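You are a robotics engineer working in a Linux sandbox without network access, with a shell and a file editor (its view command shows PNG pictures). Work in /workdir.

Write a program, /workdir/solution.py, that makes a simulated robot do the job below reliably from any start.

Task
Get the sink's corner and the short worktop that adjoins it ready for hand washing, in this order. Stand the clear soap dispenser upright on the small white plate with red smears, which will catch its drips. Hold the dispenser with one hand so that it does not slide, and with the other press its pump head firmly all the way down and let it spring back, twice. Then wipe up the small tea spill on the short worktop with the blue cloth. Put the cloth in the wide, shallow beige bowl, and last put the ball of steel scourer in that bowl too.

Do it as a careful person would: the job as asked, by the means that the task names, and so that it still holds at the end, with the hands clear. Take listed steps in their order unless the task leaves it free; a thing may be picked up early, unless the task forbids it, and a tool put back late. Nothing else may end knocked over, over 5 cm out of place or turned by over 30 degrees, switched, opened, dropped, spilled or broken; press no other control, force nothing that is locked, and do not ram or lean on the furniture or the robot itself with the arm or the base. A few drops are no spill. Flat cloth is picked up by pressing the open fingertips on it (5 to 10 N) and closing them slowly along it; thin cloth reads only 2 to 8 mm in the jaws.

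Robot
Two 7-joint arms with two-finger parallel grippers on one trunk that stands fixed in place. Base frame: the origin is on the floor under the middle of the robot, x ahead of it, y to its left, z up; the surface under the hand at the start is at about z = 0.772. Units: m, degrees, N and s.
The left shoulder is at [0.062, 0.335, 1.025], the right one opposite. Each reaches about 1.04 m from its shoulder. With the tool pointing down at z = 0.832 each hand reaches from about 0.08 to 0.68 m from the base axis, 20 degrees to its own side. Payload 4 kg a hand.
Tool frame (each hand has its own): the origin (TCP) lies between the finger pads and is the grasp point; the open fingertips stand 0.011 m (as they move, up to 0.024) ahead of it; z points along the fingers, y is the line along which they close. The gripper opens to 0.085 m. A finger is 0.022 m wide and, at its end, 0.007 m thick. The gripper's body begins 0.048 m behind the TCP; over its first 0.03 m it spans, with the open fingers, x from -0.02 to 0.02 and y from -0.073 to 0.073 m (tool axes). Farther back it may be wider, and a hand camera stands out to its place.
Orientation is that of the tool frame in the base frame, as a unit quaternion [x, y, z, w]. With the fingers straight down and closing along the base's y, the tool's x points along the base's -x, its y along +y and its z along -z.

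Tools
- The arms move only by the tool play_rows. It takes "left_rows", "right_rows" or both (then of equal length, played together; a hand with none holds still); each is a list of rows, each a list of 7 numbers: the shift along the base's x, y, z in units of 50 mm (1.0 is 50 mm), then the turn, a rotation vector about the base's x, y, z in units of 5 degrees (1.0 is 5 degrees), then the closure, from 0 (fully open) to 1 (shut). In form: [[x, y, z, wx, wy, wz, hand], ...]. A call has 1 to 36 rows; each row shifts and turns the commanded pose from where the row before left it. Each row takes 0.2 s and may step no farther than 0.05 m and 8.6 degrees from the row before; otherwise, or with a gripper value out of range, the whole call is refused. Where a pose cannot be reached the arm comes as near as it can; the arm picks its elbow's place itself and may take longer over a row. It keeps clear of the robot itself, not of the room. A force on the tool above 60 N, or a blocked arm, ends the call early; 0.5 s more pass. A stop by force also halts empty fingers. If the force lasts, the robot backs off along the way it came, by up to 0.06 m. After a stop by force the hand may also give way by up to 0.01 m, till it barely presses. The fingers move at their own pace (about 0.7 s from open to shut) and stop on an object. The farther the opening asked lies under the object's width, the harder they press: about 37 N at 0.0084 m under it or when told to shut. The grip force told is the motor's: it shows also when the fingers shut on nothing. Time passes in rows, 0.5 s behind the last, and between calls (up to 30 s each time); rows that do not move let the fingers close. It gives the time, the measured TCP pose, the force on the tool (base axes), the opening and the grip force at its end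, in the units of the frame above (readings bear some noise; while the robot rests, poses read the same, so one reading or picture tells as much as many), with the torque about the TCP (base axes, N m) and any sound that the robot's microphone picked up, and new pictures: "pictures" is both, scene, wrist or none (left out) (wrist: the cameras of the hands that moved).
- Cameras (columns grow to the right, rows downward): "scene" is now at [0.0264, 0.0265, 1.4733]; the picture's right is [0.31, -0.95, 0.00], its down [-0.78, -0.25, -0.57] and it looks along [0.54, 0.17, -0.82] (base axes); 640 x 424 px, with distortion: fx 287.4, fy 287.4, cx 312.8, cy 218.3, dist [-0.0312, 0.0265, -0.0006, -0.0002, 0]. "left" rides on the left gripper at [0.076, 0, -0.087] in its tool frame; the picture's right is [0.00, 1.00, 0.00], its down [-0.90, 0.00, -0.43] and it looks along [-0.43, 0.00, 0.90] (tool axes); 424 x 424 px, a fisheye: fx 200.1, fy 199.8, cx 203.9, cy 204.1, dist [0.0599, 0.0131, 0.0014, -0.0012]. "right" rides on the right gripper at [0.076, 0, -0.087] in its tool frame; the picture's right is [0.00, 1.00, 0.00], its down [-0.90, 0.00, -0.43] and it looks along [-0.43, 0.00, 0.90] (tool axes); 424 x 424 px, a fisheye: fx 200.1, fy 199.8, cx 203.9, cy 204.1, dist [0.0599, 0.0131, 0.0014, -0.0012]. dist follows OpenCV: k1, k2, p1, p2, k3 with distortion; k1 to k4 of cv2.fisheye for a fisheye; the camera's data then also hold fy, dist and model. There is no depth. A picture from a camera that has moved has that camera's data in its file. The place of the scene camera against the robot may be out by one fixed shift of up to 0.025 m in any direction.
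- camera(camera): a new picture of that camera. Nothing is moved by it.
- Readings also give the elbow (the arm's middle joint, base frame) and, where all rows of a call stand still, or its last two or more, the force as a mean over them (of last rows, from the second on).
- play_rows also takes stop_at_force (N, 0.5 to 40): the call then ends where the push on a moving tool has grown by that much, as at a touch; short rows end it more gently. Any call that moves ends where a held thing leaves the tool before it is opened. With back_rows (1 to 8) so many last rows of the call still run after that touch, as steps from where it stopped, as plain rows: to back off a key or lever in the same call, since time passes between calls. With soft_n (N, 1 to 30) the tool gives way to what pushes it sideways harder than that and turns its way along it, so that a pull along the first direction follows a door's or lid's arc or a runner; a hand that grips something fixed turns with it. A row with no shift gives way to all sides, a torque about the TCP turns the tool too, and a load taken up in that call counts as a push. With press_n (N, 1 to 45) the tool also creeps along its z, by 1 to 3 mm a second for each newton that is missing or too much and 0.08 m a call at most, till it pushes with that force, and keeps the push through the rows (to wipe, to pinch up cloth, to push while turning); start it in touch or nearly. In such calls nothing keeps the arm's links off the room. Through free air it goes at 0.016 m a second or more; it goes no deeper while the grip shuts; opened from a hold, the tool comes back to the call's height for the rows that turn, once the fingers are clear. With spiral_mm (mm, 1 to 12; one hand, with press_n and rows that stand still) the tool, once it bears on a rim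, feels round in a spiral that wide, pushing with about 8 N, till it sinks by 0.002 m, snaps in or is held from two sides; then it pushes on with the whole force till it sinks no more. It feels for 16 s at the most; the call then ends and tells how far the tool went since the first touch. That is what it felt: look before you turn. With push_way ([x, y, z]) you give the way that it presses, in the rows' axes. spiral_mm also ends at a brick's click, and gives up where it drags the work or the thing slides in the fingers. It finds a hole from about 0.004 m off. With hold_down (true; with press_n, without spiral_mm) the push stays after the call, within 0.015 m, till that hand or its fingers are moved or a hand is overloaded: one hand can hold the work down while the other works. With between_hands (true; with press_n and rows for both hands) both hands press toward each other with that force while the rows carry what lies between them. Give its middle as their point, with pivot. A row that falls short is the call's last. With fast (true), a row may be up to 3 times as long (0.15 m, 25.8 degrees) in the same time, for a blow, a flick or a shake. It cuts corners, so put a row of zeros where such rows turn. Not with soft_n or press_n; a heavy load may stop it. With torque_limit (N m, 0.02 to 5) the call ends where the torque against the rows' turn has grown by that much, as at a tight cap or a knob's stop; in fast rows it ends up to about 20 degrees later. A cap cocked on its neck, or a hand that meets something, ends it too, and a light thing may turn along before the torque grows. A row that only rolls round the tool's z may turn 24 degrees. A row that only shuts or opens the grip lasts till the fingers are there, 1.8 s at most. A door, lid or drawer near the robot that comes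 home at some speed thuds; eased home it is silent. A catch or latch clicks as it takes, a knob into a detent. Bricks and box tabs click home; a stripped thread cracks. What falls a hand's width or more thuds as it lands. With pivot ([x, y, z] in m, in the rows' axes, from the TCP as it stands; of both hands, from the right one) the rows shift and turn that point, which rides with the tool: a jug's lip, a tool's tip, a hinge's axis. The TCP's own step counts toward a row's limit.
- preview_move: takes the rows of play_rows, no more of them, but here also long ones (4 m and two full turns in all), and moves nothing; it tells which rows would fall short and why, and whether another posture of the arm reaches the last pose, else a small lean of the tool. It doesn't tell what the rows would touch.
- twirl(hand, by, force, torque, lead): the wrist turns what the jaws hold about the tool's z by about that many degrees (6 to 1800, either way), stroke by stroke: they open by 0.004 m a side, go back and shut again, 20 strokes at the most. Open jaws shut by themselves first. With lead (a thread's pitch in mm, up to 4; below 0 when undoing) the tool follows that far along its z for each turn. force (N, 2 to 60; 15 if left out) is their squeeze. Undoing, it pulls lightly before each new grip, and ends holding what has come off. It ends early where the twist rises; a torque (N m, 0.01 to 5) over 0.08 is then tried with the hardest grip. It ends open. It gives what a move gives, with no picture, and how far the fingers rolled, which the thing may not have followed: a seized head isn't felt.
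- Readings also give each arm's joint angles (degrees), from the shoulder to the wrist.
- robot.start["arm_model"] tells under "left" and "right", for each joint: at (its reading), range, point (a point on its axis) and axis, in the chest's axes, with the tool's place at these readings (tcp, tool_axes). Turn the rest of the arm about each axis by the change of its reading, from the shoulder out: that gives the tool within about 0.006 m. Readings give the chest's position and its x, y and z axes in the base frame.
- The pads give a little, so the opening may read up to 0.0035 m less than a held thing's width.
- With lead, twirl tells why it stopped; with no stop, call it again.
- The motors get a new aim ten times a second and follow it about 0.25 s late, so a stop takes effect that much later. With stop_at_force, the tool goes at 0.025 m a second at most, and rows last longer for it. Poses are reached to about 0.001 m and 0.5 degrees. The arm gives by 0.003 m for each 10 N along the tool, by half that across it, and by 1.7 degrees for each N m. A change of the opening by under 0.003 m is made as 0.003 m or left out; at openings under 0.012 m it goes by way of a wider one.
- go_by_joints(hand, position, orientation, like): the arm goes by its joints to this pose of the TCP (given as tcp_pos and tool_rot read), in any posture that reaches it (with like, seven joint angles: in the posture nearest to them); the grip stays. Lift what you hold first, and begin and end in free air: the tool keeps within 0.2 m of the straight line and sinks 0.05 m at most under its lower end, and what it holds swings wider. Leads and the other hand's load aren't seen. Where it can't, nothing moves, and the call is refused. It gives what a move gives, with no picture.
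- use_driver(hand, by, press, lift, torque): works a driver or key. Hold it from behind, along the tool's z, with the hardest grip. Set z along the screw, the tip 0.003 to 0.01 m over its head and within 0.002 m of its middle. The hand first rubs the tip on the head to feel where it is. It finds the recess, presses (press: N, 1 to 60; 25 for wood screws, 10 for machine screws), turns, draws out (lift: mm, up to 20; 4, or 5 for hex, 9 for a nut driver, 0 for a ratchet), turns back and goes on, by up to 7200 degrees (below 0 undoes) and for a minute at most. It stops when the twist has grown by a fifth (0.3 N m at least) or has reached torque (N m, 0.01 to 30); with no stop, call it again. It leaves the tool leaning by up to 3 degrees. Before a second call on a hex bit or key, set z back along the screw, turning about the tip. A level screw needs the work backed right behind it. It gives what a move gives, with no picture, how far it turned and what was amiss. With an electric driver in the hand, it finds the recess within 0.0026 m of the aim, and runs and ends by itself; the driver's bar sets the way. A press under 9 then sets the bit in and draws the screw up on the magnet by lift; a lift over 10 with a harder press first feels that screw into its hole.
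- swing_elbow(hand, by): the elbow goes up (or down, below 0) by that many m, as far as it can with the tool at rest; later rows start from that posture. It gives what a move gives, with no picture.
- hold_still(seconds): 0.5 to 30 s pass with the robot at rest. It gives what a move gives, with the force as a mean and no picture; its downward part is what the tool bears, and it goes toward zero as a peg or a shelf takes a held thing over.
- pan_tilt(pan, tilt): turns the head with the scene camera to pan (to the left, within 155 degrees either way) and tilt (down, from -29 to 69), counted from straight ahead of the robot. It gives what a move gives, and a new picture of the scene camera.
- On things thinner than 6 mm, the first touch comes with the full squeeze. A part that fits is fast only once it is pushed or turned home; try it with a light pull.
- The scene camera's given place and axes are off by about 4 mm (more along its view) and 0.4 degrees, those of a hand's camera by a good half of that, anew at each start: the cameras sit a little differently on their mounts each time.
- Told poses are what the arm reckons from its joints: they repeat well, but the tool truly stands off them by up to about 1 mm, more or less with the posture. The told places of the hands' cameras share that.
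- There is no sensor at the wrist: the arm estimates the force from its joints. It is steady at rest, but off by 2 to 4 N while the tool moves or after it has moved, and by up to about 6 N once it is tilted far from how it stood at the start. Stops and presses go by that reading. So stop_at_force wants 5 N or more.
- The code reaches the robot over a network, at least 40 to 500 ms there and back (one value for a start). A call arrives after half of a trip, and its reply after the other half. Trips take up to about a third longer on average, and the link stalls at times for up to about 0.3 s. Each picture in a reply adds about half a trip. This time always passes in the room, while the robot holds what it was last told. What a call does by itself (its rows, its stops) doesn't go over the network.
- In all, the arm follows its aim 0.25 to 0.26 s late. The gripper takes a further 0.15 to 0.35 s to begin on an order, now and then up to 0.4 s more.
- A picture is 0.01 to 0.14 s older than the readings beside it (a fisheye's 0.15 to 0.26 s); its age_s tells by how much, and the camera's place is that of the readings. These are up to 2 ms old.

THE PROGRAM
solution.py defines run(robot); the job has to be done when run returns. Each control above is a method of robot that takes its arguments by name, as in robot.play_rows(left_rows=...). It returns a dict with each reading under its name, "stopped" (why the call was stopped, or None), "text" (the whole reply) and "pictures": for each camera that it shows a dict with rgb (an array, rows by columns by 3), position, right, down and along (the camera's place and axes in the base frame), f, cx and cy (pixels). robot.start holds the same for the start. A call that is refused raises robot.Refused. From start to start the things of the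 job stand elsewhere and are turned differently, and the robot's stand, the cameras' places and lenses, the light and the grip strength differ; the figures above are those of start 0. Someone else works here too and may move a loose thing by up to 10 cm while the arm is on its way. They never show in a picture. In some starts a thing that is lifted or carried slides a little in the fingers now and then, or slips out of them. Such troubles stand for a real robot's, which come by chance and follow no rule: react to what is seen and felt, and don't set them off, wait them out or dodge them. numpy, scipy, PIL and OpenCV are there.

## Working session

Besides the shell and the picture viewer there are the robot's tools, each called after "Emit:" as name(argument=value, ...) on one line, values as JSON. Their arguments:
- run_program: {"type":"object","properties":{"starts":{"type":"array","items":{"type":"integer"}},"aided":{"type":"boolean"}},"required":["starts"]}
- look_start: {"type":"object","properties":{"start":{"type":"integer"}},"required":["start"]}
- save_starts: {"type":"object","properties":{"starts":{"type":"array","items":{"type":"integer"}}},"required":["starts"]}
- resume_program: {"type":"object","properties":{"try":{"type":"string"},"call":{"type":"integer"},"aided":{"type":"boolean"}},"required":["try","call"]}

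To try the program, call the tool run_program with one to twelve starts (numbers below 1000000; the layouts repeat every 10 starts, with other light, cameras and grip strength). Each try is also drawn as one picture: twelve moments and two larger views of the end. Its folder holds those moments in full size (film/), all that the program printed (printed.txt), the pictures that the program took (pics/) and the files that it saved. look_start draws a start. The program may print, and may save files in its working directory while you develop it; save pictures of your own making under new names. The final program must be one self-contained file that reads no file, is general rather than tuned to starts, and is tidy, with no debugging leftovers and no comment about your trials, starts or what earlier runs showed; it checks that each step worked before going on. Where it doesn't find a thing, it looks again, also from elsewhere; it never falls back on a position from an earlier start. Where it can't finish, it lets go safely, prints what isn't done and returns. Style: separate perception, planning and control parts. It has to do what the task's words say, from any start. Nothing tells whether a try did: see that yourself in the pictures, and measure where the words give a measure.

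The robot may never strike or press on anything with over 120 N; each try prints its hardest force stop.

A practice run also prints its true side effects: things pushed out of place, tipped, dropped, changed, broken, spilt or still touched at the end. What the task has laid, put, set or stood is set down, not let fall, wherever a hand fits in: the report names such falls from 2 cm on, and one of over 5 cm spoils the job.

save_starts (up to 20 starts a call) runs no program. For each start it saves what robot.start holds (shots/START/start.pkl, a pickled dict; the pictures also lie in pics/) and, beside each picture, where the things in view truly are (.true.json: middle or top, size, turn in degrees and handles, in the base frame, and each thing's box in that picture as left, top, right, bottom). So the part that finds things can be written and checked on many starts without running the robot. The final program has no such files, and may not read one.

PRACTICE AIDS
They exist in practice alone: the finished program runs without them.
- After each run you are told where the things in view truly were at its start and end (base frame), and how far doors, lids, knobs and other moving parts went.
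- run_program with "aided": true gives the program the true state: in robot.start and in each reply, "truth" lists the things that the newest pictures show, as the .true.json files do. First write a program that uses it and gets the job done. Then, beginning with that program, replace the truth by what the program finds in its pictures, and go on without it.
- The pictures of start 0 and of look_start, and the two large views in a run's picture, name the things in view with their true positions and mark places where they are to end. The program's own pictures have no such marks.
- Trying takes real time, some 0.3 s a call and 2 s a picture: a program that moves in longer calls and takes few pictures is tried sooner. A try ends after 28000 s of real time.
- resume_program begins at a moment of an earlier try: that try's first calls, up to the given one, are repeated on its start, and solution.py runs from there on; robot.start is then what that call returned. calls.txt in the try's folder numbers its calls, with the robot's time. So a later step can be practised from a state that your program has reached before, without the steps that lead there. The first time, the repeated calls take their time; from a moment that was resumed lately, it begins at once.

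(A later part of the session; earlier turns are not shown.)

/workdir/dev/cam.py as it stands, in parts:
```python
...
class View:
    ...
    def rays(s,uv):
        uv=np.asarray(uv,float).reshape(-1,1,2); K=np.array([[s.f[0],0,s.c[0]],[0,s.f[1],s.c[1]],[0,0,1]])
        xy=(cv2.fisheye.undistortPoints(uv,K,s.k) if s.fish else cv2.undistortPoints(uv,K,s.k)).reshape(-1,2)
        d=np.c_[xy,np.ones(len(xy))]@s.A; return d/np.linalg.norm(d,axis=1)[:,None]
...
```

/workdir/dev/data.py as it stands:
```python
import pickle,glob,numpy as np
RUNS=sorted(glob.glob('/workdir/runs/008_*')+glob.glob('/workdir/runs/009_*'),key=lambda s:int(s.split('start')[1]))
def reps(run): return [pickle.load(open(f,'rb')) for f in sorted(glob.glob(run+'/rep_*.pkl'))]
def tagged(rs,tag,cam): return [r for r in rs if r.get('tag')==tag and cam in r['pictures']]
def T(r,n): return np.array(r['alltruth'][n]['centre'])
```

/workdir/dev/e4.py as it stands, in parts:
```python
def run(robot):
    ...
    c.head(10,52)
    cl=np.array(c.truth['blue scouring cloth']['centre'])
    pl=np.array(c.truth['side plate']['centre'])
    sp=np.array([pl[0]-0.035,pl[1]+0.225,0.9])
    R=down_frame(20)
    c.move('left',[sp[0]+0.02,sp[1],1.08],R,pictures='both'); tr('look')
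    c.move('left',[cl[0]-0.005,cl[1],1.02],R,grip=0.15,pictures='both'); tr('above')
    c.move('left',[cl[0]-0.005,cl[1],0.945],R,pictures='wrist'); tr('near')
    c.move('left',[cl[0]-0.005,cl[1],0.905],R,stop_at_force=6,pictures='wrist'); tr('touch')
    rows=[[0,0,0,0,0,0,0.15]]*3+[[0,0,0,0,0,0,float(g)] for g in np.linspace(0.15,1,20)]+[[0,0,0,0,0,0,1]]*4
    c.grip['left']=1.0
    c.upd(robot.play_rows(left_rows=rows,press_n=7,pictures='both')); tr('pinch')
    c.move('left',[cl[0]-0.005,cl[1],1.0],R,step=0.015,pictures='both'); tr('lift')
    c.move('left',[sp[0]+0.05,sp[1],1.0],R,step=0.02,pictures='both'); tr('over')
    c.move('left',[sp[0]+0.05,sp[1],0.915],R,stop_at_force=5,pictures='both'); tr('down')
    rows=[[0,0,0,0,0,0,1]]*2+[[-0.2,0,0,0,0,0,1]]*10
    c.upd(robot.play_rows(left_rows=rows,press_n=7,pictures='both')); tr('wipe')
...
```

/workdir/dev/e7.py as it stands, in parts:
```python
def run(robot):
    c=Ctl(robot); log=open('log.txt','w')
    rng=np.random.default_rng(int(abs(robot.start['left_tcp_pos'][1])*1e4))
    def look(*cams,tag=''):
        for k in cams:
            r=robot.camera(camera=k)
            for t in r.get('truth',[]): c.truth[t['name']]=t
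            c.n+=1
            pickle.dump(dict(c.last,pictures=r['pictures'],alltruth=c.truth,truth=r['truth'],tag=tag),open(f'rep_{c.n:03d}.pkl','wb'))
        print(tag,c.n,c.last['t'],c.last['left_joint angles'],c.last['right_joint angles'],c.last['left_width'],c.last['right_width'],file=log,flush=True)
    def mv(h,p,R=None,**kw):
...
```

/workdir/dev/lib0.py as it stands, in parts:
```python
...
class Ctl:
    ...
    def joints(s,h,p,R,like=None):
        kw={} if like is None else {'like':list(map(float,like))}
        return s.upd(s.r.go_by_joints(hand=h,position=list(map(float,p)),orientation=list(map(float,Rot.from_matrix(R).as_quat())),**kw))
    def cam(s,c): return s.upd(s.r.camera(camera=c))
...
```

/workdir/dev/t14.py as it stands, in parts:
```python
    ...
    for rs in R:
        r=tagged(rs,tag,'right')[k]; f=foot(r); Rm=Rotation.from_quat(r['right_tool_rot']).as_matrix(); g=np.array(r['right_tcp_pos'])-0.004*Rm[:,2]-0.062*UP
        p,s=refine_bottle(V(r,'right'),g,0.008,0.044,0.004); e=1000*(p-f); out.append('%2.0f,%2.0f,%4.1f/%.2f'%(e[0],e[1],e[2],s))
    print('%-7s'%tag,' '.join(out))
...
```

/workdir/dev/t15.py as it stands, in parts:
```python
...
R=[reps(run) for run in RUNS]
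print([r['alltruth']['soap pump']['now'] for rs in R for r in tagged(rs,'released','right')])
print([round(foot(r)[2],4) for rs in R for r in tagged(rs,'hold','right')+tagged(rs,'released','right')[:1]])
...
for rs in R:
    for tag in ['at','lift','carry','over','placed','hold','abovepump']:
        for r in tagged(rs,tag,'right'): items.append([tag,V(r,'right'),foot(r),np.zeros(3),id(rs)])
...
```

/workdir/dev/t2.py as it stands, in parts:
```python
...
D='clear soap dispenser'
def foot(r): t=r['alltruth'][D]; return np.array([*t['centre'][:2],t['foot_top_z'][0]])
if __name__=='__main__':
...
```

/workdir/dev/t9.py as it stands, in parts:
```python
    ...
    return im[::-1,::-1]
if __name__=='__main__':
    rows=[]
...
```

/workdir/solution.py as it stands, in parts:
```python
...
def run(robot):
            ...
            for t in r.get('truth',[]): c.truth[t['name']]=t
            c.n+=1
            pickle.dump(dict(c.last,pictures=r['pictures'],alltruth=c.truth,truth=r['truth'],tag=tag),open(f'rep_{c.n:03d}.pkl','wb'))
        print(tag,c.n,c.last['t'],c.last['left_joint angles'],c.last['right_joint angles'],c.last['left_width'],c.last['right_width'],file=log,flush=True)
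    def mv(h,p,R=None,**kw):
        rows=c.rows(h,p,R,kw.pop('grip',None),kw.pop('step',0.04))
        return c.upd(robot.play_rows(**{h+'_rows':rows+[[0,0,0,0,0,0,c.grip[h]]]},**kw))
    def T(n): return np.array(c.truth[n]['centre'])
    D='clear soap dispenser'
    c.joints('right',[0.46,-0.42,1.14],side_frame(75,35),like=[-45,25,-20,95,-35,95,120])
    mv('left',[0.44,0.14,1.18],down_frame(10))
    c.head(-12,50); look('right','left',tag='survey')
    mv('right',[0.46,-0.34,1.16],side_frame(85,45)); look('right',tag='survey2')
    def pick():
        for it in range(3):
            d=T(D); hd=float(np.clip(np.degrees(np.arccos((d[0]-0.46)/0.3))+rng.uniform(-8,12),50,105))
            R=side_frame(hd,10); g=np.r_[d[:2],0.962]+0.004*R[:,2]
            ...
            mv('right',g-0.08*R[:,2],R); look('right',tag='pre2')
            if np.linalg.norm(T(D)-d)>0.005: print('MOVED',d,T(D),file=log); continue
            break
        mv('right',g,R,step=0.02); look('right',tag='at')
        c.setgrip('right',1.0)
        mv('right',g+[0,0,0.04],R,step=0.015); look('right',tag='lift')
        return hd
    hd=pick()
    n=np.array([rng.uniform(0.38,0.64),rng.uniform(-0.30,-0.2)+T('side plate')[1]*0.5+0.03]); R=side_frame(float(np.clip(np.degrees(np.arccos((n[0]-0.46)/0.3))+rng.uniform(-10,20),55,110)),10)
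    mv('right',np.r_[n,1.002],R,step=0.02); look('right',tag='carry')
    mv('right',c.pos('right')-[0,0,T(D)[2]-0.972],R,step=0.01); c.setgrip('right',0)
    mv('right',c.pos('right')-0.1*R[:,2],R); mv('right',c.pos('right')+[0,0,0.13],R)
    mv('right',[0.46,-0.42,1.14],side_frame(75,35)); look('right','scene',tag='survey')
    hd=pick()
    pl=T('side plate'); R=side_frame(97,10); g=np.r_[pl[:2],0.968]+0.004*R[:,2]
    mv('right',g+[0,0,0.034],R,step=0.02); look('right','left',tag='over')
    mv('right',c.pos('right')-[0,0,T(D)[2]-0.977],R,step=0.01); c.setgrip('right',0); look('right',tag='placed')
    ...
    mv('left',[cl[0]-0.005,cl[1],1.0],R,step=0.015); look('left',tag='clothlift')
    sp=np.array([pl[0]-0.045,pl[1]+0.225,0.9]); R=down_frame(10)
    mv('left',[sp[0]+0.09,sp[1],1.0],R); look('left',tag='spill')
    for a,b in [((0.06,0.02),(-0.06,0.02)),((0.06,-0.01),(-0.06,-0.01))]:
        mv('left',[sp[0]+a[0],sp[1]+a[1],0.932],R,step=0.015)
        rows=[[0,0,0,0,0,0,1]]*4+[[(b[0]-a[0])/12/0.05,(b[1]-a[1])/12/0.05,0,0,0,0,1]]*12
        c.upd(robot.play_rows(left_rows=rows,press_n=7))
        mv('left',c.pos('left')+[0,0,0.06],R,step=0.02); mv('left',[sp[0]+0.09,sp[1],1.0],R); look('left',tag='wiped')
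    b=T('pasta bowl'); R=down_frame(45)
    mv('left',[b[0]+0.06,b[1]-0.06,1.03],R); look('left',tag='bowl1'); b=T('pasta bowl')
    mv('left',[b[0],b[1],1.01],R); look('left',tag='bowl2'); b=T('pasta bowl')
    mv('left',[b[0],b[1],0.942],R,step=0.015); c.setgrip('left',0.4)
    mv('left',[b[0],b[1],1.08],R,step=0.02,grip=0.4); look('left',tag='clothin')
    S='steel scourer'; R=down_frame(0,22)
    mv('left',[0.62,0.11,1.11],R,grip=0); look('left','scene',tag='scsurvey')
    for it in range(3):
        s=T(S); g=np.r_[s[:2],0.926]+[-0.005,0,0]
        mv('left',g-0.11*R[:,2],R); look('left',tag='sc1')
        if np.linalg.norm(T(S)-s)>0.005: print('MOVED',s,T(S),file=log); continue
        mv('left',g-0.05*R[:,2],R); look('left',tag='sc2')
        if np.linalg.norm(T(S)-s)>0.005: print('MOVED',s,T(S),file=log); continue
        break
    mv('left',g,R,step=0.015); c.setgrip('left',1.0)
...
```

```bash
cd /workdir && python - <<'E'
import sys; sys.path.insert(0,'dev')
from data import *
for run in RUNS:
    rs=reps(run); out=[]
    for r in rs:
        if r.get('tag') in('abovepump','pressed','released','back','after') and 'right' in r['pictures']:
            t={x['name']:x for x in r['truth']}.get('soap pump')
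            top=r['alltruth']['soap pump']['handles'][0][2]+r['alltruth']['soap pump']['now']
            out.append('%s %.1f %s tip%.1f'%(r['tag'][:3],r['t'],t and t['now'],1000*(r['left_tcp_pos'][2]-0.0238-top)))
    print(run[-2:],' | '.join(out[:7]))
E
grep -i pump runs/009_start12/*.txt | cut -c1-300 | head -5; ls runs/009_start12 | grep -v rep_
```

```text
10 abo 60.3 -0.0 tip10.0 | pre 62.9 0.009 tip-9.6 | rel 64.4 0.0006 tip-0.1 | pre 67.1 0.009 tip-9.5 | rel 68.5 0.0004 tip-0.9 | bac 74.9 -0.0 tip87.5 | aft 76.9 -0.0 tip87.5
11 abo 49.3 -0.0 tip10.0 | pre 51.9 0.009 tip-8.6 | rel 53.4 0.001 tip-0.4 | pre 56.1 0.009 tip-8.5 | rel 57.5 0.0003 tip0.1 | bac 63.7 -0.0 tip87.7 | aft 66.0 -0.0 tip87.8
12 abo 70.2 -0.0 tip9.7 | pre 73.3 0.009 tip-8.4 | rel 75.2 0.002 tip-1.1 | pre 78.4 0.009 tip-8.7 | rel 80.3 0.0021 tip-1.3 | bac 87.8 -0.0 tip88.3 | aft 90.3 -0.0 tip88.3
13 abo 55.3 -0.0 tip10.3 | pre 58.2 0.009 tip-9.0 | rel 59.8 -0.0 tip0.5 | pre 62.6 0.009 tip-9.1 | rel 64.2 0.0007 tip0.1 | bac 71.2 -0.0 tip88.0 | aft 73.4 -0.0 tip88.2
14 abo 57.3 -0.0 tip10.2 | pre 60.3 0.009 tip-8.9 | rel 62.1 0.0006 tip0.2 | pre 65.1 0.009 tip-8.7 | rel 66.8 0.0006 tip0.4 | bac 73.8 -0.0 tip88.0 | aft 76.2 -0.0 tip88.0
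15 abo 65.2 -0.0 tip10.1 | pre 68.1 0.009 tip-9.0 | rel 69.8 0.0022 tip-1.8 | pre 72.8 0.009 tip-8.9 | rel 74.5 0.0022 tip-1.7 | bac 81.9 -0.0 tip88.7 | aft 84.0 -0.0 tip88.6
16 abo 58.3 -0.0 tip9.7 | pre 61.3 0.009 tip-8.9 | rel 63.1 0.0001 tip0.3 | pre 66.0 0.009 tip-8.8 | rel 67.8 0.0002 tip0.2 | bac 74.8 -0.0 tip88.4 | aft 77.3 -0.0 tip88.4
17 abo 59.2 -0.0 tip10.7 | pre 62.2 0.009 tip-8.5 | rel 63.9 0.0 tip0.8 | pre 66.9 0.009 tip-8.7 | rel 68.8 0.0004 tip-0.1 | bac 75.6 -0.0 tip88.3 | aft 78.1 -0.0 tip87.9
18 abo 60.5 -0.0 tip9.9 | pre 63.5 0.009 tip-9.0 | rel 65.6 0.0016 tip-1.2 | pre 68.6 0.009 tip-8.8 | rel 70.5 0.0017 tip-0.7 | bac 77.8 -0.0 tip87.5 | aft 80.4 -0.0 tip87.5
19 abo 52.5 -0.0 tip10.1 | pre 55.1 0.009 tip-8.2 | rel 56.6 0.0011 tip-0.3 | pre 59.2 0.009 tip-8.2 | rel 60.7 0.0016 tip-0.1 | bac 67.0 -0.0 tip93.2 | aft 69.1 -0.0 tip93.1
runs/009_start12/log.txt:abovepump 23 70.2 [46.5, 31.3, -7.0, 54.7, 9.5, 88.7, 133.0] [-34.8, 57.5, -43.5, 109.4, -53.8, 56.8, 143.3] 0.0 0.0631
calls.txt
film
film.png
log.txt
pics
printed.txt
solution.py
```

```bash
cd /workdir && rm -f src/main.py && cat > src/main.py <<'E'
"""Get the sink's corner and the short worktop ready for hand washing.

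The right hand stands the soap dispenser on the plate and holds it. The left hand works the pump, wipes up
the tea and puts the cloth and the scourer in the bowl. Everything is found in the hand cameras' pictures,
and looked for again on the way to it. Units are metres, degrees and newtons, in the base frame.
"""
import math
from collections import namedtuple
from functools import cached_property

import cv2
import numpy as np
from scipy.spatial.transform import Rotation

# ---------------------------------------------------------------------------------------------------------
# Sizes and geometry
# ---------------------------------------------------------------------------------------------------------

WORKTOP = 0.900
PLATE_RADIUS, PLATE_RIM, PLATE_FLOOR = 0.100, WORKTOP + 0.020, WORKTOP + 0.006
BOWL_RADIUS, BOWL_RIM, BOWL_FLOOR = 0.115, WORKTOP + 0.045, WORKTOP + 0.009
BOTTLE_RADIUS, BOTTLE_HEIGHT, PUMP_TRAVEL = 0.032, 0.1625, 0.009
FINGERTIP = 0.024  # how far the shut fingertips stand ahead of the TCP
UP = np.array([0.0, 0.0, 1.0])

Pose = namedtuple("Pose", "position rotation")


class Mishap(Exception):
    """Something did not go as planned; the step has to start afresh."""


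def bearing(degrees):
    angle = np.radians(degrees)
    return np.stack([np.cos(angle), np.sin(angle), np.zeros_like(angle)], -1)


def wrap(degrees):
    return (degrees + 180.0) % 360.0 - 180.0


def at_height(point, z):
    return np.array([point[0], point[1], z])


def apart(a, b):
    """Distance in the horizontal plane."""
    return np.linalg.norm(np.asarray(a)[..., :2] - np.asarray(b)[..., :2], axis=-1)


def span(half, step):
    count = round(half / step)
    return np.arange(-count, count + 1) * step


def grid(*axes):
    return np.stack(np.meshgrid(*axes, indexing="ij"), -1).reshape(-1, len(axes))


# ---------------------------------------------------------------------------------------------------------
# Perception
# ---------------------------------------------------------------------------------------------------------

class View:
    """One picture of a hand camera, with the model of its fisheye lens."""

    ZOOM = 2
    MOUNT_PLACE = np.array([0.076, 0.0, -0.087])
    MOUNT_AXES = np.array([[0.0, 1.0, 0.0], [-0.9, 0.0, -0.43], [-0.43, 0.0, 0.9]])

    def __init__(self, picture, opening):
        self.rgb = np.asarray(picture["rgb"])
        self.origin = np.array(picture["position"], float)
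        self.axes = np.array([picture["right"], picture["down"], picture["along"]], float)
        self.focal = np.array([picture["f"], picture["fy"]])
        self.centre = np.array([picture["cx"], picture["cy"]])
        self.lens = np.array(picture["dist"], float)
        self.opening = opening
        self._blurred = {}

    def _pixels(self, rays):
        off_axis = np.hypot(rays[..., 0], rays[..., 1]) + 1e-12
        angle = np.minimum(np.arctan2(off_axis, rays[..., 2]), 1.6)
        bent = angle * np.polyval([*self.lens[::-1], 1.0], angle * angle)
        return rays[..., :2] * (bent / off_axis)[..., None] * self.focal + self.centre

    def project(self, points):
        return self._pixels((points - self.origin) @ self.axes.T)

    def pixels_per_metre(self, point):
        return self.focal[0] / np.linalg.norm(point - self.origin)

    @cached_property
    def usable(self):
        """The pixels that show the room, not the rim of the lens or the camera's own gripper."""
        mask = np.zeros(self.rgb.shape[:2], np.uint8)
        mask[3:int(self.centre[1] + 0.32 * self.focal[1]), 3:-3] = 1
        rows, columns = np.indices(mask.shape)
        mask[np.hypot(columns - self.centre[0], rows - self.centre[1]) > 1.17 * self.focal[0]] = 0
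        half = self.opening / 2
        tip = 0.026 - 0.26 * half
        for side in (-1, 1):
            for x, thickness, z in ((0.012, 0.012, (-0.03, tip)), (0.02, 0.034, (-0.05, tip - 0.038))):
                box = grid((-x, x), (side * (half - 0.002), side * (half + thickness)), z)
                corners = self._pixels((box - self.MOUNT_PLACE) @ self.MOUNT_AXES.T)
                cv2.fillConvexPoly(mask, cv2.convexHull(corners.astype(np.int32)), 0)
        return mask

    @cached_property
    def _edges(self):
        """Edge directions as doubled angles, so that dark-to-light and light-to-dark count alike."""
        zoom = dict(dsize=None, fx=self.ZOOM, fy=self.ZOOM)
        grey = cv2.resize(np.log(self.rgb.astype(np.float32).mean(2) + 12), interpolation=cv2.INTER_CUBIC, **zoom)
        grey = cv2.GaussianBlur(grey, (0, 0), 0.6 * self.ZOOM)
        usable = cv2.resize(self.usable, interpolation=cv2.INTER_NEAREST, **zoom)
        gx, gy = cv2.Scharr(grey, -1, 1, 0), cv2.Scharr(grey, -1, 0, 1)
        power = gx * gx + gy * gy
        weight = usable / (power + 12 * np.median(power[usable > 0]) + 1e-9)
        return np.dstack([(gx * gx - gy * gy) * weight, 2 * gx * gy * weight]).astype(np.float32)

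    def edge_support(self, points, tangents, blur):
        """For each point of a line in space: from 1 (an edge runs along it) to -1 (an edge runs across it)."""
        blur = round(blur, 1)
        if blur not in self._blurred:
            self._blurred[blur] = cv2.GaussianBlur(self._edges, (0, 0), blur * self.ZOOM)
        field = self._blurred[blur]
        pixels = self.project(points)
        dx, dy = np.moveaxis(self.project(points + 0.001 * tangents) - pixels, -1, 0)
        column, row = np.moveaxis(np.rint((pixels + 0.5) * self.ZOOM - 0.5).astype(int), -1, 0)
        edge = field[row.clip(0, field.shape[0] - 1), column.clip(0, field.shape[1] - 1)]
        return (edge[..., 0] * (dy * dy - dx * dx) - edge[..., 1] * 2 * dx * dy) / (dx * dx + dy * dy + 1e-12)


def flank(profile, count):
    """Evenly spaced rows of (radius, height, their slopes) along a profile of (radius, height) corners."""
    corners = np.array(profile)
    lengths = np.r_[0, np.cumsum(np.linalg.norm(np.diff(corners, axis=0), axis=1))]
    marks = (np.arange(count) + 0.5) / count * lengths[-1]
    before, here, after = (np.stack([np.interp(marks + d, lengths, c) for c in corners.T], -1)
                           for d in (-0.002, 0, 0.002))
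    return np.hstack([here, (after - before) / np.linalg.norm(after - before, axis=1, keepdims=True)])


def arc(radius, height, angles):
    """Rows of (radius, height, angle from the side that faces the camera) on a level circle."""
    return np.array([(radius, height, angle) for angle in angles])


class Outline:
    """The outline of an upright round thing, in parts that all have to be seen for a good score."""

    def __init__(self, flanks, arcs):
        flanks, arcs = [np.vstack(part) for part in flanks], [np.vstack(part) for part in arcs]
        sizes = [len(part) for part in flanks + flanks + arcs]
        self.flanks, self.arcs = np.vstack(flanks), np.vstack(arcs)
        self.part_means = np.repeat(np.eye(len(sizes)) / sizes, sizes, axis=0)

    def _lines(self, feet, eye):
        x, y, rise = np.hsplit(eye - feet, 3)
        facing = np.degrees(np.arctan2(y, x))
        r, z, dr, dz = self.flanks.T
        grazing = np.degrees(np.arccos(np.clip((r + dr / dz * (rise - z)) / (np.hypot(x, y) + 1e-9), -1, 1)))
        points, tangents = [], []
        for side in (-1, 1):
            out = bearing(facing + side * grazing)
            points.append(out * r[:, None] + UP * z[:, None])
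            tangents.append(out * dr[:, None] + UP * dz[:, None])
        r, z, angle = self.arcs.T
        points.append(bearing(facing + angle) * r[:, None] + UP * z[:, None])
        tangents.append(bearing(facing + angle + 90))
        return feet[:, None] + np.concatenate(points, 1), np.concatenate(tangents, 1)

    def scores(self, view, feet, blur):
        parts = np.vstack([view.edge_support(*self._lines(some, view.origin), blur) @ self.part_means
                           for some in np.array_split(feet, 1 + len(feet) // 2000)])
        return np.exp(np.log(parts.clip(0) + 0.05).mean(1)) - 0.05

    def fit(self, view, foot, reach, below=0.002, above=0.002):
        """The best place for the foot near a guess, and its score."""
        scale = view.pixels_per_metre(foot + 0.12 * UP)
        coarse = grid(span(reach, 0.002), span(reach, 0.002), np.arange(-below, above + 1e-6, 0.001))
        fine = grid(span(0.002, 0.0005), span(0.002, 0.0005), span(0.0008, 0.0004))
        for shifts, blur in ((coarse, 0.0008 * scale), (fine, 0.0004 * scale)):
            scores = self.scores(view, foot + shifts, max(0.6, blur))
            foot = foot + shifts[scores.argmax()]
        return foot, scores.max()


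SHOULDER = [(0.0305, 0.094), (0.0295, 0.100), (0.0270, 0.108), (0.0195, 0.116)]
COLLAR = flank([(0.0148, 0.124), (0.0148, 0.140)], 5)
TUBE = flank([(0.0061, 0.097), (0.0061, 0.115)], 3)
STEM = flank([(0.0042, 0.146), (0.0042, 0.152)], 1)
NECK = flank([(0.0064, 0.1545), (0.0064, 0.1585)], 2)
NOZZLE = flank([(0.011, 0.159), (0.027, 0.159), (0.034, 0.156)], 12)
COLLAR_FOOT = arc(0.0148, 0.1234, range(-60, 61, 20))
COLLAR_TOP = arc(0.0134, 0.1413, (-50, -30, 30, 50))
HEAD_FRONT = [arc(0.0064, 0.1537, (-30, 0, 30)), arc(0.0098, 0.1603, (-45, -15, 15, 45))]

WHOLE_BOTTLE = Outline(
    flanks=[[flank([(0.031, 0.02)] + SHOULDER, 11)], [COLLAR, TUBE, STEM, NECK]],
    arcs=[[COLLAR_FOOT, COLLAR_TOP, arc(0.0105, 0.161, (-30, 30, 150, 210))],
          [arc(0.028, 0.0, (-50, 0, 50)), arc(0.031, 0.0636, (-60, -30, 0, 30, 60))],
          [arc(0.031, 0.0636, (120, 150, 210, 240))]])
BOTTLE_IN_HAND = Outline(flanks=[[flank(SHOULDER, 5), TUBE], [COLLAR, STEM]], arcs=[[COLLAR_FOOT], [COLLAR_TOP]])
PUMP_HEAD = Outline(flanks=[[NECK]], arcs=[[part] for part in HEAD_FRONT])


def find_bottle(view, around, reach, plate):
    """The middle of the dispenser's foot, standing upright on the worktop or on the plate, or None."""
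    feet = at_height(around, WORKTOP) + grid(span(reach, 0.003), span(reach, 0.003), [0])
    feet[apart(feet, plate) < PLATE_RADIUS - BOTTLE_RADIUS, 2] = PLATE_FLOOR
    feet = feet[apart(feet, view.origin) > 0.05]
    blur = max(1.0, 0.0012 * view.pixels_per_metre(at_height(around, WORKTOP + 0.1)))
    scores = WHOLE_BOTTLE.scores(view, feet, blur)
    fits = []
    for _ in range(6):
        peak = feet[scores.argmax()]
        scores[apart(feet, peak) < 0.025] = -1
        fits.append((*WHOLE_BOTTLE.fit(view, peak, 0.006), peak[2]))
    foot, score, floor = max(fits, key=lambda fit: fit[1])
    rival = max((other_score for other, other_score, _ in fits if apart(other, foot) > 0.04), default=0)
    return at_height(foot, floor) if score > max(0.18, 1.3 * rival) else None


def find_bottle_in_hand(view, expected):
    """The foot of the dispenser that stands or hangs between the camera's own fingers, or None."""
    foot, score = BOTTLE_IN_HAND.fit(view, expected, 0.008, below=0.040, above=0.008)
    return foot if score > 0.18 else None


def pump_depth(view, foot):
    """How far the pump head is pushed down."""
    depths = np.arange(-0.003, PUMP_TRAVEL + 0.003, 0.00025)
    return depths[PUMP_HEAD.scores(view, foot - depths[:, None] * UP, 1.0).argmax()]


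class NozzleVotes:
    """What all pictures so far say about the direction of the dispenser's nozzle."""

    STEP = 3.0
    AZIMUTHS = np.arange(0, 360, STEP)

    def __init__(self):
        self.votes = np.zeros(len(self.AZIMUTHS))

    def add(self, view, foot):
        foot, score = WHOLE_BOTTLE.fit(view, foot, 0.008, 0.003, 0.003)
        if score < 0.15:
            return
        r, z, dr, dz = NOZZLE.T
        out = bearing(self.AZIMUTHS)[:, None]
        along = out * dr[:, None] + UP * dz[:, None]
        tries = []
        for shift in grid(span(0.0008, 0.0008), span(0.0008, 0.0008)) @ view.axes[:2]:
            middle = foot + shift + out * r[:, None] + UP * z[:, None]
            sight = middle - view.origin
            across = np.cross(along, sight / np.linalg.norm(sight, axis=-1, keepdims=True))
            length_seen = np.linalg.norm(across, axis=-1) + 1e-9
            across *= 0.003 / length_seen[..., None]
            sides = [(view.edge_support(middle + side * across, along, 0.6) * length_seen).mean(1) for side in (-1, 1)]
            tries.append(0.3 * np.mean(sides, 0) + 0.7 * np.min(sides, 0))
        self.votes += np.max(tries, 0)

    def turn(self, degrees):
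        self.votes = np.roll(self.votes, round(degrees / self.STEP))

    @property
    def azimuth(self):
        return self.AZIMUTHS[self.votes.argmax()]

    @property
    def sure(self):
        others = self.votes[np.abs(wrap(self.AZIMUTHS - self.azimuth)) > 30]
        return self.votes.max() > max(0.3, 1.5 * others.max())


class TopView:
    """A picture redrawn as a level plane seen from above, with colours relative to the bare worktop."""

    CELL = 0.002
    XY = np.array([0.16, -0.45]) + CELL * np.moveaxis(np.indices((380, 600)), 0, 2)

    def __init__(self, view, height):
        points = np.dstack([self.XY, np.full(self.XY.shape[:2], height)])
        columns, rows = np.moveaxis(view.project(points).astype(np.float32), 2, 0)
        sight = points - view.origin
        steep = -sight[..., 2] > 0.3 * np.linalg.norm(sight, axis=-1)
        self.seen = steep & (cv2.remap(view.usable, columns, rows, cv2.INTER_NEAREST) > 0)
        light = np.log(cv2.remap(view.rgb, columns, rows, cv2.INTER_LINEAR).astype(np.float32) + 6)
        tone = np.dstack([light[..., 0] - light[..., 1], light[..., 2] - light[..., 1], light.mean(2)])
        greyish = self.seen & (np.abs(tone[..., 0] - tone[..., 1]) < 0.35) & (np.abs(self.XY[..., 0] - 0.55) < 0.25)
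        if greyish.any():
            tone -= np.median(tone[greyish], 0)
        tone *= self.seen[..., None]
        self.red, self.blue = np.moveaxis(cv2.GaussianBlur(tone[..., :2], (0, 0), 0.8), 2, 0)
        self.bright = tone[..., 2]
        self.warmth = self.red - self.blue
        self.is_blue = self.warmth < -0.4
        self.is_beige = (self.warmth > 0.22) & (self.blue < -0.13) & (self.red > -0.06)

    def within(self, centre, radius):
        return apart(self.XY, centre) < radius

    def best(self, scores):
        cell = np.unravel_index(scores.argmax(), scores.shape)
        return self.XY[cell], scores[cell]

    def ring_mean(self, values, inner, outer):
        """For each cell, the mean of the values that lie between two distances from it."""
        distance = np.hypot(*np.meshgrid(span(outer, self.CELL), span(outer, self.CELL)))
        kernel = ((distance >= inner) & (distance <= outer)).astype(np.float32)
        return cv2.filter2D(values.astype(np.float32), -1, kernel / kernel.sum(), borderType=cv2.BORDER_CONSTANT)

    def grown(self, mask, by):
        size = 2 * round(by / self.CELL) + 1
        return cv2.dilate(mask.astype(np.uint8), cv2.getStructuringElement(cv2.MORPH_ELLIPSE, (size, size))) > 0

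    def blobs(self, mask, least_area, most_area):
        """The connected parts of a mask that have a fitting area, largest first."""
        _, labels, stats, _ = cv2.connectedComponentsWithStats(mask.astype(np.uint8))
        areas = stats[:, cv2.CC_STAT_AREA] * self.CELL ** 2
        return [labels == i for i in np.argsort(-areas) if i > 0 and least_area <= areas[i] <= most_area]


def find_plate(view):
    """The middle of the pale, round thing with red smears, or None."""
    top = TopView(view, PLATE_RIM)
    smears = (top.red > 0.14) & (top.blue > -0.5 * top.red) & (top.bright > -0.5)
    pale = top.ring_mean(top.seen & ~top.is_beige & (top.bright > -0.15), 0, 0.08) > 0.5
    rough, share = top.best(top.ring_mean(smears, 0, 0.07) * pale)
    if share < 0.02:
        return None
    angles = np.arange(0, 360, 6.0)
    centres = at_height(rough, PLATE_RIM) + grid(span(0.07, 0.002), span(0.07, 0.002), [0])
    rims = view.edge_support(centres[:, None] + PLATE_RADIUS * bearing(angles), bearing(angles + 90), 0.8).mean(1)
    return centres[rims.argmax(), :2] if rims.max() > 0.25 else None


def find_bowl(view):
    """The middle of the wide beige disc, or None."""
    top = TopView(view, BOWL_RIM)
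    beige = np.where(top.is_beige, 1, -1) * (top.seen & ~top.is_blue)
    inside = top.ring_mean(beige, BOWL_RADIUS - 0.02, BOWL_RADIUS)
    outside = top.ring_mean(beige, BOWL_RADIUS, BOWL_RADIUS + 0.02)
    centre, score = top.best((inside - outside) / 2)
    return centre if score > 0.22 else None


def find_cloth(view, height=WORKTOP + 0.006):
    """The points that the blue cloth covers, or None."""
    top = TopView(view, height)
    blobs = top.blobs(top.is_blue, 0.002, 0.03)
    return top.XY[blobs[0]] if blobs else None


def find_spill(view):
    """The points of the small tan puddle that has bare worktop all round it, or None."""
    top = TopView(view, WORKTOP)
    bare = top.seen & (np.abs(top.warmth) < 0.12) & (np.abs(top.bright) < 0.45)
    for blob in top.blobs((top.warmth > 0.14) & (top.blue < -0.08), 0.0004, 0.01):
        around = top.grown(blob, 0.014) & ~top.grown(blob, 0.006)
        if bare[around].mean() > 0.65 and 0 < np.median(top.red[blob]) < 0.2 and np.median(top.blue[blob]) > -0.45:
            return top.XY[blob]
    return None


def find_traces(view, spill, dishes):
    """The points near the former spill that still show tea; None if the place itself is hidden."""
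    top = TopView(view, WORKTOP)
    clear = top.seen & ~top.grown(top.is_blue, 0.006)
    for dish in dishes:
        clear &= ~top.within(dish.centre, dish.radius + 0.015)
    if clear[top.within(spill, 0.035)].mean() < 0.6:
        return None
    clear &= top.within(spill, 0.085)
    tea = clear & (top.warmth > np.median(top.warmth[clear]) + 0.06) & (top.blue < np.median(top.blue[clear]) - 0.03)
    return top.XY[np.any(top.blobs(tea, 0.00001, 1.0) + [np.zeros_like(tea)], 0)]


def find_scourer(view, plate, height=WORKTOP + 0.013):
    """The middle of the small patch of strong texture that has no direction, or None."""
    top = TopView(view, height)
    gx, gy = np.gradient(cv2.GaussianBlur(top.bright, (0, 0), 0.7))
    weight = ~top.grown(~top.seen, 0.006) / (gx * gx + gy * gy + 0.06 ** 2)
    xx, yy, xy = (top.ring_mean(product * weight, 0, 0.009) for product in (gx * gx, gy * gy, gx * gy))
    grain = xx + yy - np.hypot(xx - yy, 2 * xy)
    scores = top.ring_mean(grain, 0, 0.024) - 2 * top.ring_mean(grain, 0.045, 0.065)
    centre, score = top.best(scores * ~top.within(plate, PLATE_RADIUS))
    if score < 0.27:
        return None
    return top.XY[top.within(centre, 0.045) & (grain > 0.4 * grain[top.within(centre, 0.02)].mean())].mean(0)


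# ---------------------------------------------------------------------------------------------------------
# Planning
# ---------------------------------------------------------------------------------------------------------

GRASP_HEIGHT, GRASP_DEPTH, GRASP_PITCH = 0.062, 0.004, 10.0
FOREHAND = 0.31  # from the wrist to the TCP
WRIST_LIMIT = 0.57  # the right wrist stays short of this x, clear of the taps and of what lies by them
OVER_BOTTLE = PLATE_FLOOR + BOTTLE_HEIGHT + 0.05
LEFT_SHOULDER = np.array([0.062, 0.335])
GRIPPER_BALLS = np.array([(0, y, z, r) for side in (-1, 1) for y, z, r in
                          ((side * 0.045, 0.005, 0.012), (side * 0.055, -0.03, 0.02), (side * 0.05, -0.065, 0.028))]
                         + [(0.076, 0, -0.095, 0.03), (0, 0, -0.14, 0.05)])

Obstacle = namedtuple("Obstacle", "centre radius top")


def side_frame(heading, pitch):
    """Fingers along the heading and pitched down, closing level, with the camera on top."""
    along = bearing(heading) * math.cos(math.radians(pitch)) - UP * math.sin(math.radians(pitch))
    across = bearing(heading - 90)
    return np.column_stack([np.cross(across, along), across, along])


def down_frame(yaw, lean=0.0):
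    """Fingers down and leaning out along the yaw, with the camera on the near side."""
    return Rotation.from_euler("ZY", [yaw, -lean], degrees=True).as_matrix() @ np.diag([-1.0, 1.0, -1.0])


RIGHT_POSTURE = [-45, 25, -20, 95, -35, 95, 120]
RIGHT_LOOKOUTS = [Pose(np.array(place), side_frame(heading, pitch)) for place, heading, pitch in (
    ((0.46, -0.42, 1.14), 75, 35), ((0.46, -0.34, 1.16), 85, 45), ((0.43, -0.42, 1.15), 55, 45))]
LEFT_LOOKOUTS = [Pose(np.array(place), down_frame(yaw, lean)) for place, yaw, lean in (
    ((0.44, 0.14, 1.18), 10, 0), ((0.60, 0.11, 1.13), 5, 22), ((0.50, 0.02, 1.17), 0, 5),
    ((0.44, 0.32, 1.17), 35, 0), ((0.55, 0.24, 1.16), 25, 15))]


def side_grasp(foot, heading, back=0.0, rise=0.0, pitch=GRASP_PITCH):
    """The pose that holds the dispenser from the side, or one on the way there."""
    along = side_frame(heading, GRASP_PITCH)[:, 2]
    return Pose(foot + (GRASP_HEIGHT + rise) * UP + (GRASP_DEPTH - back) * along, side_frame(heading, pitch))


def held_foot(pose):
    """Where the dispenser's foot is when it is held as planned."""
    return pose.position - GRASP_HEIGHT * UP - GRASP_DEPTH * pose.rotation[:, 2]


def headings_at(foot, back):
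    """The headings that keep the right wrist clear of the room, easiest first."""
    easiest = math.degrees(math.acos(np.clip((foot[0] - 0.46) / 0.3, -0.4, 0.9)))
    options = [easiest + 5 * step for step in sorted(range(-5, 6), key=abs)]
    return [h for h in options if max(foot[0] - d * bearing(h)[0] for d in (FOREHAND, FOREHAND + back)) < WRIST_LIMIT]


def nozzle_stroke(azimuth, lowest, highest):
    """From which heading to which the dispenser is to be turned, so that its nozzle points away from the hand."""
    error = wrap(azimuth - (lowest + highest) / 2)
    if abs(error) <= 35:
        return None
    turn = min(abs(error) - 15, highest - lowest)
    return (highest, highest - turn) if error > 0 else (lowest, lowest + turn)


def easy_yaw(point):
    """The yaw of the left hand at which its wrist has room to turn either way."""
    dx, dy = point[:2] - LEFT_SHOULDER
    return math.degrees(math.atan2(dy, dx)) + 35


def clearance(pose, obstacles):
    """The least level gap between the gripper and the obstacles that rise as high as it."""
    centres, radii = pose.position + GRIPPER_BALLS[:, :3] @ pose.rotation.T, GRIPPER_BALLS[:, 3]
    gaps = [(apart(centres, o.centre) - o.radius - radii)[centres[:, 2] - radii < o.top] for o in obstacles]
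    return np.concatenate(gaps + [[1.0]]).min()


def down_frames(point, yaws, leans, obstacles):
    """Ways for the left hand to come down on a point: in the given order, but those with room first."""
    frames = [down_frame(yaw, lean) for lean in leans for yaw in yaws]
    return sorted(frames, key=lambda frame: -min(clearance(Pose(point, frame), obstacles), 0.01))


def cloth_yaws(cells):
    """Yaws that close the fingers along one of the cloth's edges, then any other."""
    easy = easy_yaw(cells.mean(0))
    edge = cv2.minAreaRect(cells.astype(np.float32))[2]
    first = (edge - easy + 20) % 90 + easy - 20
    return [first, first + 90, easy, easy + 45]


def route(start, goal, bottle):
    """Poses from start to goal: straight, or over the dispenser if it stands in the way."""
    line = np.linspace(start.position, goal.position, 30)
    if bottle is None or not ((apart(line, bottle) < 0.15) & (line[:, 2] < OVER_BOTTLE - 0.01)).any():
        return [goal]
    return [Pose(at_height(p.position, max(p.position[2], OVER_BOTTLE)), p.rotation) for p in (start, goal)] + [goal]


def wiping_path(cells, yaw, dishes):
    """Points a centimetre apart along lanes that go to and fro over the cells and keep off the dishes."""
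    axes = bearing(np.array([yaw, yaw + 90]))[:, :2]
    (back, right), (front, left) = (cells @ axes.T).min(0), (cells @ axes.T).max(0)
    half = max((left - right) / 2 - 0.008, 0.008)
    corners = []
    for i, lane in enumerate((left + right) / 2 + np.linspace(half, -half, 1 + math.ceil(half / 0.011))):
        corners += [(front + 0.025, lane), (back - 0.025, lane)][::-1 if i % 2 else 1]
    corners = np.array(corners) @ axes
    path = np.vstack([corners[:1]] + [np.linspace(a, b, 1 + math.ceil(apart(a, b) / 0.01))[1:]
                                      for a, b in zip(corners, corners[1:])])
    for dish in dishes:
        distance = apart(path, dish.centre)[:, None] + 1e-9
        path = dish.centre + (path - dish.centre) * np.maximum(1, (dish.radius + 0.035) / distance)
    return path


# ---------------------------------------------------------------------------------------------------------
# Control
# ---------------------------------------------------------------------------------------------------------

class Hand:
    """One arm with its gripper and its camera."""

    ROW_SHIFT, ROW_TURN, MOST_ROWS = 0.05, 5.0, 36

    def __init__(self, robot, side):
        self.robot, self.side = robot, side
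        self.readings = robot.start
        self.closure = 0.0

    @property
    def pose(self):
        return Pose(np.array(self.readings[f"{self.side}_tcp_pos"], float),
                    Rotation.from_quat(self.readings[f"{self.side}_tool_rot"]).as_matrix())

    @property
    def opening(self):
        return self.readings[f"{self.side}_width"]

    @property
    def push(self):
        """How hard the hand bears down."""
        return self.readings[f"{self.side}_contact_force"][2]

    @property
    def holding(self):
        return self.closure == 1 and self.opening > 0.001

    def look(self):
        return View(self.robot.camera(camera=self.side)["pictures"][self.side], self.opening)

    def _row(self, shift=(0, 0, 0), turn=(0, 0, 0), closure=None):
        return [*(float(s) / self.ROW_SHIFT for s in shift), *(float(t) / self.ROW_TURN for t in turn),
                float(self.closure if closure is None else closure)]

    @staticmethod
    def _difference(start, goal):
        return (goal.position - start.position,
                Rotation.from_matrix(goal.rotation @ start.rotation.T).as_rotvec(degrees=True))

    def _play(self, rows, **options):
        """Plays the rows. Only a guarded move may end early."""
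        for first in range(0, len(rows), self.MOST_ROWS):
            part = {f"{self.side}_rows": rows[first:first + self.MOST_ROWS]}
            self.readings = self.robot.play_rows(**part, pictures="none", **options)
            if self.readings["stopped"]:
                if "stop_at_force" in options:
                    return
                raise Mishap(f"the {self.side} hand was stopped: {self.readings['stopped']}")

    def _rows_to(self, goal, step):
        shift, turn = self._difference(self.pose, goal)
        count = max(1, math.ceil(np.linalg.norm(shift) / step), math.ceil(np.linalg.norm(turn) / 7.5))
        return [self._row(shift / count, turn / count)] * count

    def _is_at(self, goal, distance, angle):
        shift, turn = self._difference(self.pose, goal)
        return np.linalg.norm(shift) < distance and np.linalg.norm(turn) < angle

    def can_reach(self, poses):
        rows = [self._row(*self._difference(a, b)) for a, b in zip([self.pose] + poses, poses)]
        return f"{self.side} hand would fall short" not in self.robot.preview_move(**{f"{self.side}_rows": rows})

    def move(self, goal, step=0.04):
        """Goes straight to a pose. After a press the arm's aim lies off its pose, so the rest is made up for."""
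        for _ in range(3):
            if self._is_at(goal, 0.0015, 1.0):
                return
            self._play(self._rows_to(goal, step) + [self._row()])
        if not self._is_at(goal, 0.005, 3.0):
            raise Mishap(f"the {self.side} hand does not reach {goal.position.round(2)}")

    def shift(self, by, step=0.04):
        self.move(Pose(self.pose.position + by, self.pose.rotation), step)

    def change_posture(self, goal, joints):
        self.readings = self.robot.go_by_joints(
            hand=self.side, position=goal.position.tolist(),
            orientation=Rotation.from_matrix(goal.rotation).as_quat().tolist(), like=joints)

    def lower_to_touch(self, z, step=0.002):
        """Sinks slowly to a height, or till what it holds comes to rest."""
        goal = Pose(at_height(self.pose.position, z), self.pose.rotation)
        self._play(self._rows_to(goal, step), stop_at_force=8)

    def grip(self, closure):
        if closure != self.closure:
            self.closure = closure
            self._play([self._row()])

    def press(self, force, rows):
        self._play([self._row()] * rows, press_n=force, push_way=[0, 0, -1])

    def pinch(self, force):
        """Presses the open fingertips on cloth and closes them slowly along it."""
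        closures = [self.closure] * 8 + list(np.linspace(self.closure, 1, 8)) + [1, 1]
        self.closure = 1.0
        self._play([self._row(closure=c) for c in closures], press_n=force, push_way=[0, 0, -1])

    def rub(self, path, force):
        """Bears down where it stands and follows a level path from there."""
        steps = [self._row((dx, dy, 0)) for dx, dy in np.diff(path, axis=0)]
        self._play([self._row()] * 5 + steps, press_n=force, push_way=[0, 0, -1])


# ---------------------------------------------------------------------------------------------------------
# The job
# ---------------------------------------------------------------------------------------------------------

class Job:
    """The steps of the job. Each looks first and checks its result, so it can start afresh after a mishap."""

    BOTTLE_APPROACH = [(0.14, 0.11, 25), (0.16, 0.03, GRASP_PITCH), (0.08, 0.0, GRASP_PITCH)]
    CLOTH_CARRY, SCOURER_CARRY = BOWL_RIM + 0.06, BOWL_RIM + 0.04

    def __init__(self, robot):
        self.left, self.right = Hand(robot, "left"), Hand(robot, "right")
        self.plate = self.bottle = self.bowl = self.spill = None
        self.heading = None  # of the right hand, while its fingers are round the dispenser
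        self.nozzle = NozzleVotes()
        self.presses = 0

    # ---- looking for things and getting about

    @property
    def dishes(self):
        return [Obstacle(*dish) for dish in ((self.plate, PLATE_RADIUS, PLATE_RIM), (self.bowl, BOWL_RADIUS, BOWL_RIM))
                if dish[0] is not None]

    def obstacles_round(self, point):
        return ([dish for dish in self.dishes if apart(point, dish.centre) > dish.radius]
                + [Obstacle(self.bottle, BOTTLE_RADIUS + 0.005, self.bottle[2] + BOTTLE_HEIGHT)])

    def travel(self, goal):
        for pose in route(self.left.pose, goal, self.bottle):
            self.left.move(pose)

    def search(self, name, find, first=0):
        """Looks from one of the left hand's lookouts after the other."""
        for lookout in LEFT_LOOKOUTS[first:] + LEFT_LOOKOUTS[:first]:
            self.travel(lookout)
            found = find(self.left.look())
            if found is not None:
                return found
        raise Mishap(f"the {name} is not to be seen")

    def reachable_frame(self, point, frames, backs):
        for frame in frames:
            if self.left.can_reach([Pose(point - back * frame[:, 2], frame) for back in (*backs, 0)]):
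                return frame
        raise Mishap(f"the left hand does not reach {point.round(2)}")

    def home_in(self, name, find, found, z, frames_for, backs):
        """Nears a thing with the left hand in stages, and starts over whenever it is seen elsewhere.

        find gives the thing's middle or the points that it covers. Returns the pose at its middle.
        """
        def middle(points):
            return at_height(np.reshape(points, (-1, 2)).mean(0), z)

        for _ in range(6):
            point = middle(found)
            frame = self.reachable_frame(point, frames_for(found), backs)
            for back in backs:
                self.travel(Pose(point - back * frame[:, 2], frame))
                found = find(self.left.look())
                if found is None or apart(middle(found), point) > 0.018:
                    break
                point = middle(found)
            else:
                return Pose(point, frame)
            self.left.move(Pose(point - backs[0] * frame[:, 2], frame))
            if found is None:
                found = self.search(name, find)
        raise Mishap(f"the {name} does not stay in one place")

    def take_up_lookouts(self):
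        self.right.change_posture(RIGHT_LOOKOUTS[0], RIGHT_POSTURE)
        self.right.move(RIGHT_LOOKOUTS[0])
        self.travel(LEFT_LOOKOUTS[0])

    # ---- the dispenser

    def search_bottle(self):
        self.nozzle = NozzleVotes()
        for hand, lookouts in ((self.right, RIGHT_LOOKOUTS), (self.left, LEFT_LOOKOUTS[:3])):
            for lookout in lookouts:
                hand.move(lookout)
                view = hand.look()
                foot = find_bottle(view, (0.55, -0.15), 0.30, self.plate)
                if foot is not None:
                    self.nozzle.add(view, foot)
                    return foot
        raise Mishap("the dispenser is not to be seen standing")

    def reachable_heading(self, foot, stages):
        for heading in headings_at(foot, max((stage[0] for stage in stages), default=0)):
            if self.right.can_reach([side_grasp(foot, heading, *stage) for stage in stages + [()]]):
                return heading
        raise Mishap(f"the right hand does not reach {foot.round(2)}")

    def reach_round_bottle(self):
        """Brings the open right hand round the dispenser, and starts over whenever it is seen elsewhere."""
        foot = self.search_bottle()
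        for _ in range(6):
            heading = self.reachable_heading(foot, self.BOTTLE_APPROACH)
            for stage in self.BOTTLE_APPROACH:
                self.right.move(side_grasp(foot, heading, *stage))
                view = self.right.look()
                seen = find_bottle(view, foot, 0.13, self.plate)
                if seen is None or apart(seen, foot) > 0.015:
                    break
                foot = seen
                self.nozzle.add(view, foot)
            else:
                self.bottle, self.heading = foot, heading
                self.right.move(side_grasp(foot, heading), step=0.015)
                return
            for back in self.BOTTLE_APPROACH[:self.BOTTLE_APPROACH.index(stage)][::-1]:
                self.right.move(side_grasp(foot, heading, *back))
            self.nozzle = NozzleVotes()
            foot = self.search_bottle() if seen is None else seen
        raise Mishap("the dispenser does not stay in one place")

    def bottle_in_hand(self, view=None):
        foot = find_bottle_in_hand(view or self.right.look(), held_foot(self.right.pose))
        if foot is None:
            raise Mishap("the dispenser is not between the fingers")
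        return foot

    def grip_bottle(self):
        self.right.grip(1.0)
        if abs(self.right.opening - 2 * BOTTLE_RADIUS) > 0.006:
            raise Mishap("the fingers have not closed on the dispenser")

    def swing(self, foot, heading):
        """Turns the right hand about the dispenser's axis in short arcs, and the dispenser too if it is held."""
        if self.right.holding:
            self.nozzle.turn(heading - self.heading)
        for between in np.linspace(self.heading, heading, 1 + max(1, math.ceil(abs(heading - self.heading) / 40)))[1:]:
            self.right.move(side_grasp(foot, between), step=0.015)
        self.heading = heading

    def set_bottle_down(self, floor, slid=0.0):
        self.right.move(side_grasp(at_height(self.bottle, floor + slid + 0.003), self.heading), step=0.008)
        self.right.lower_to_touch(self.right.pose.position[2] - 0.003, step=0.001)
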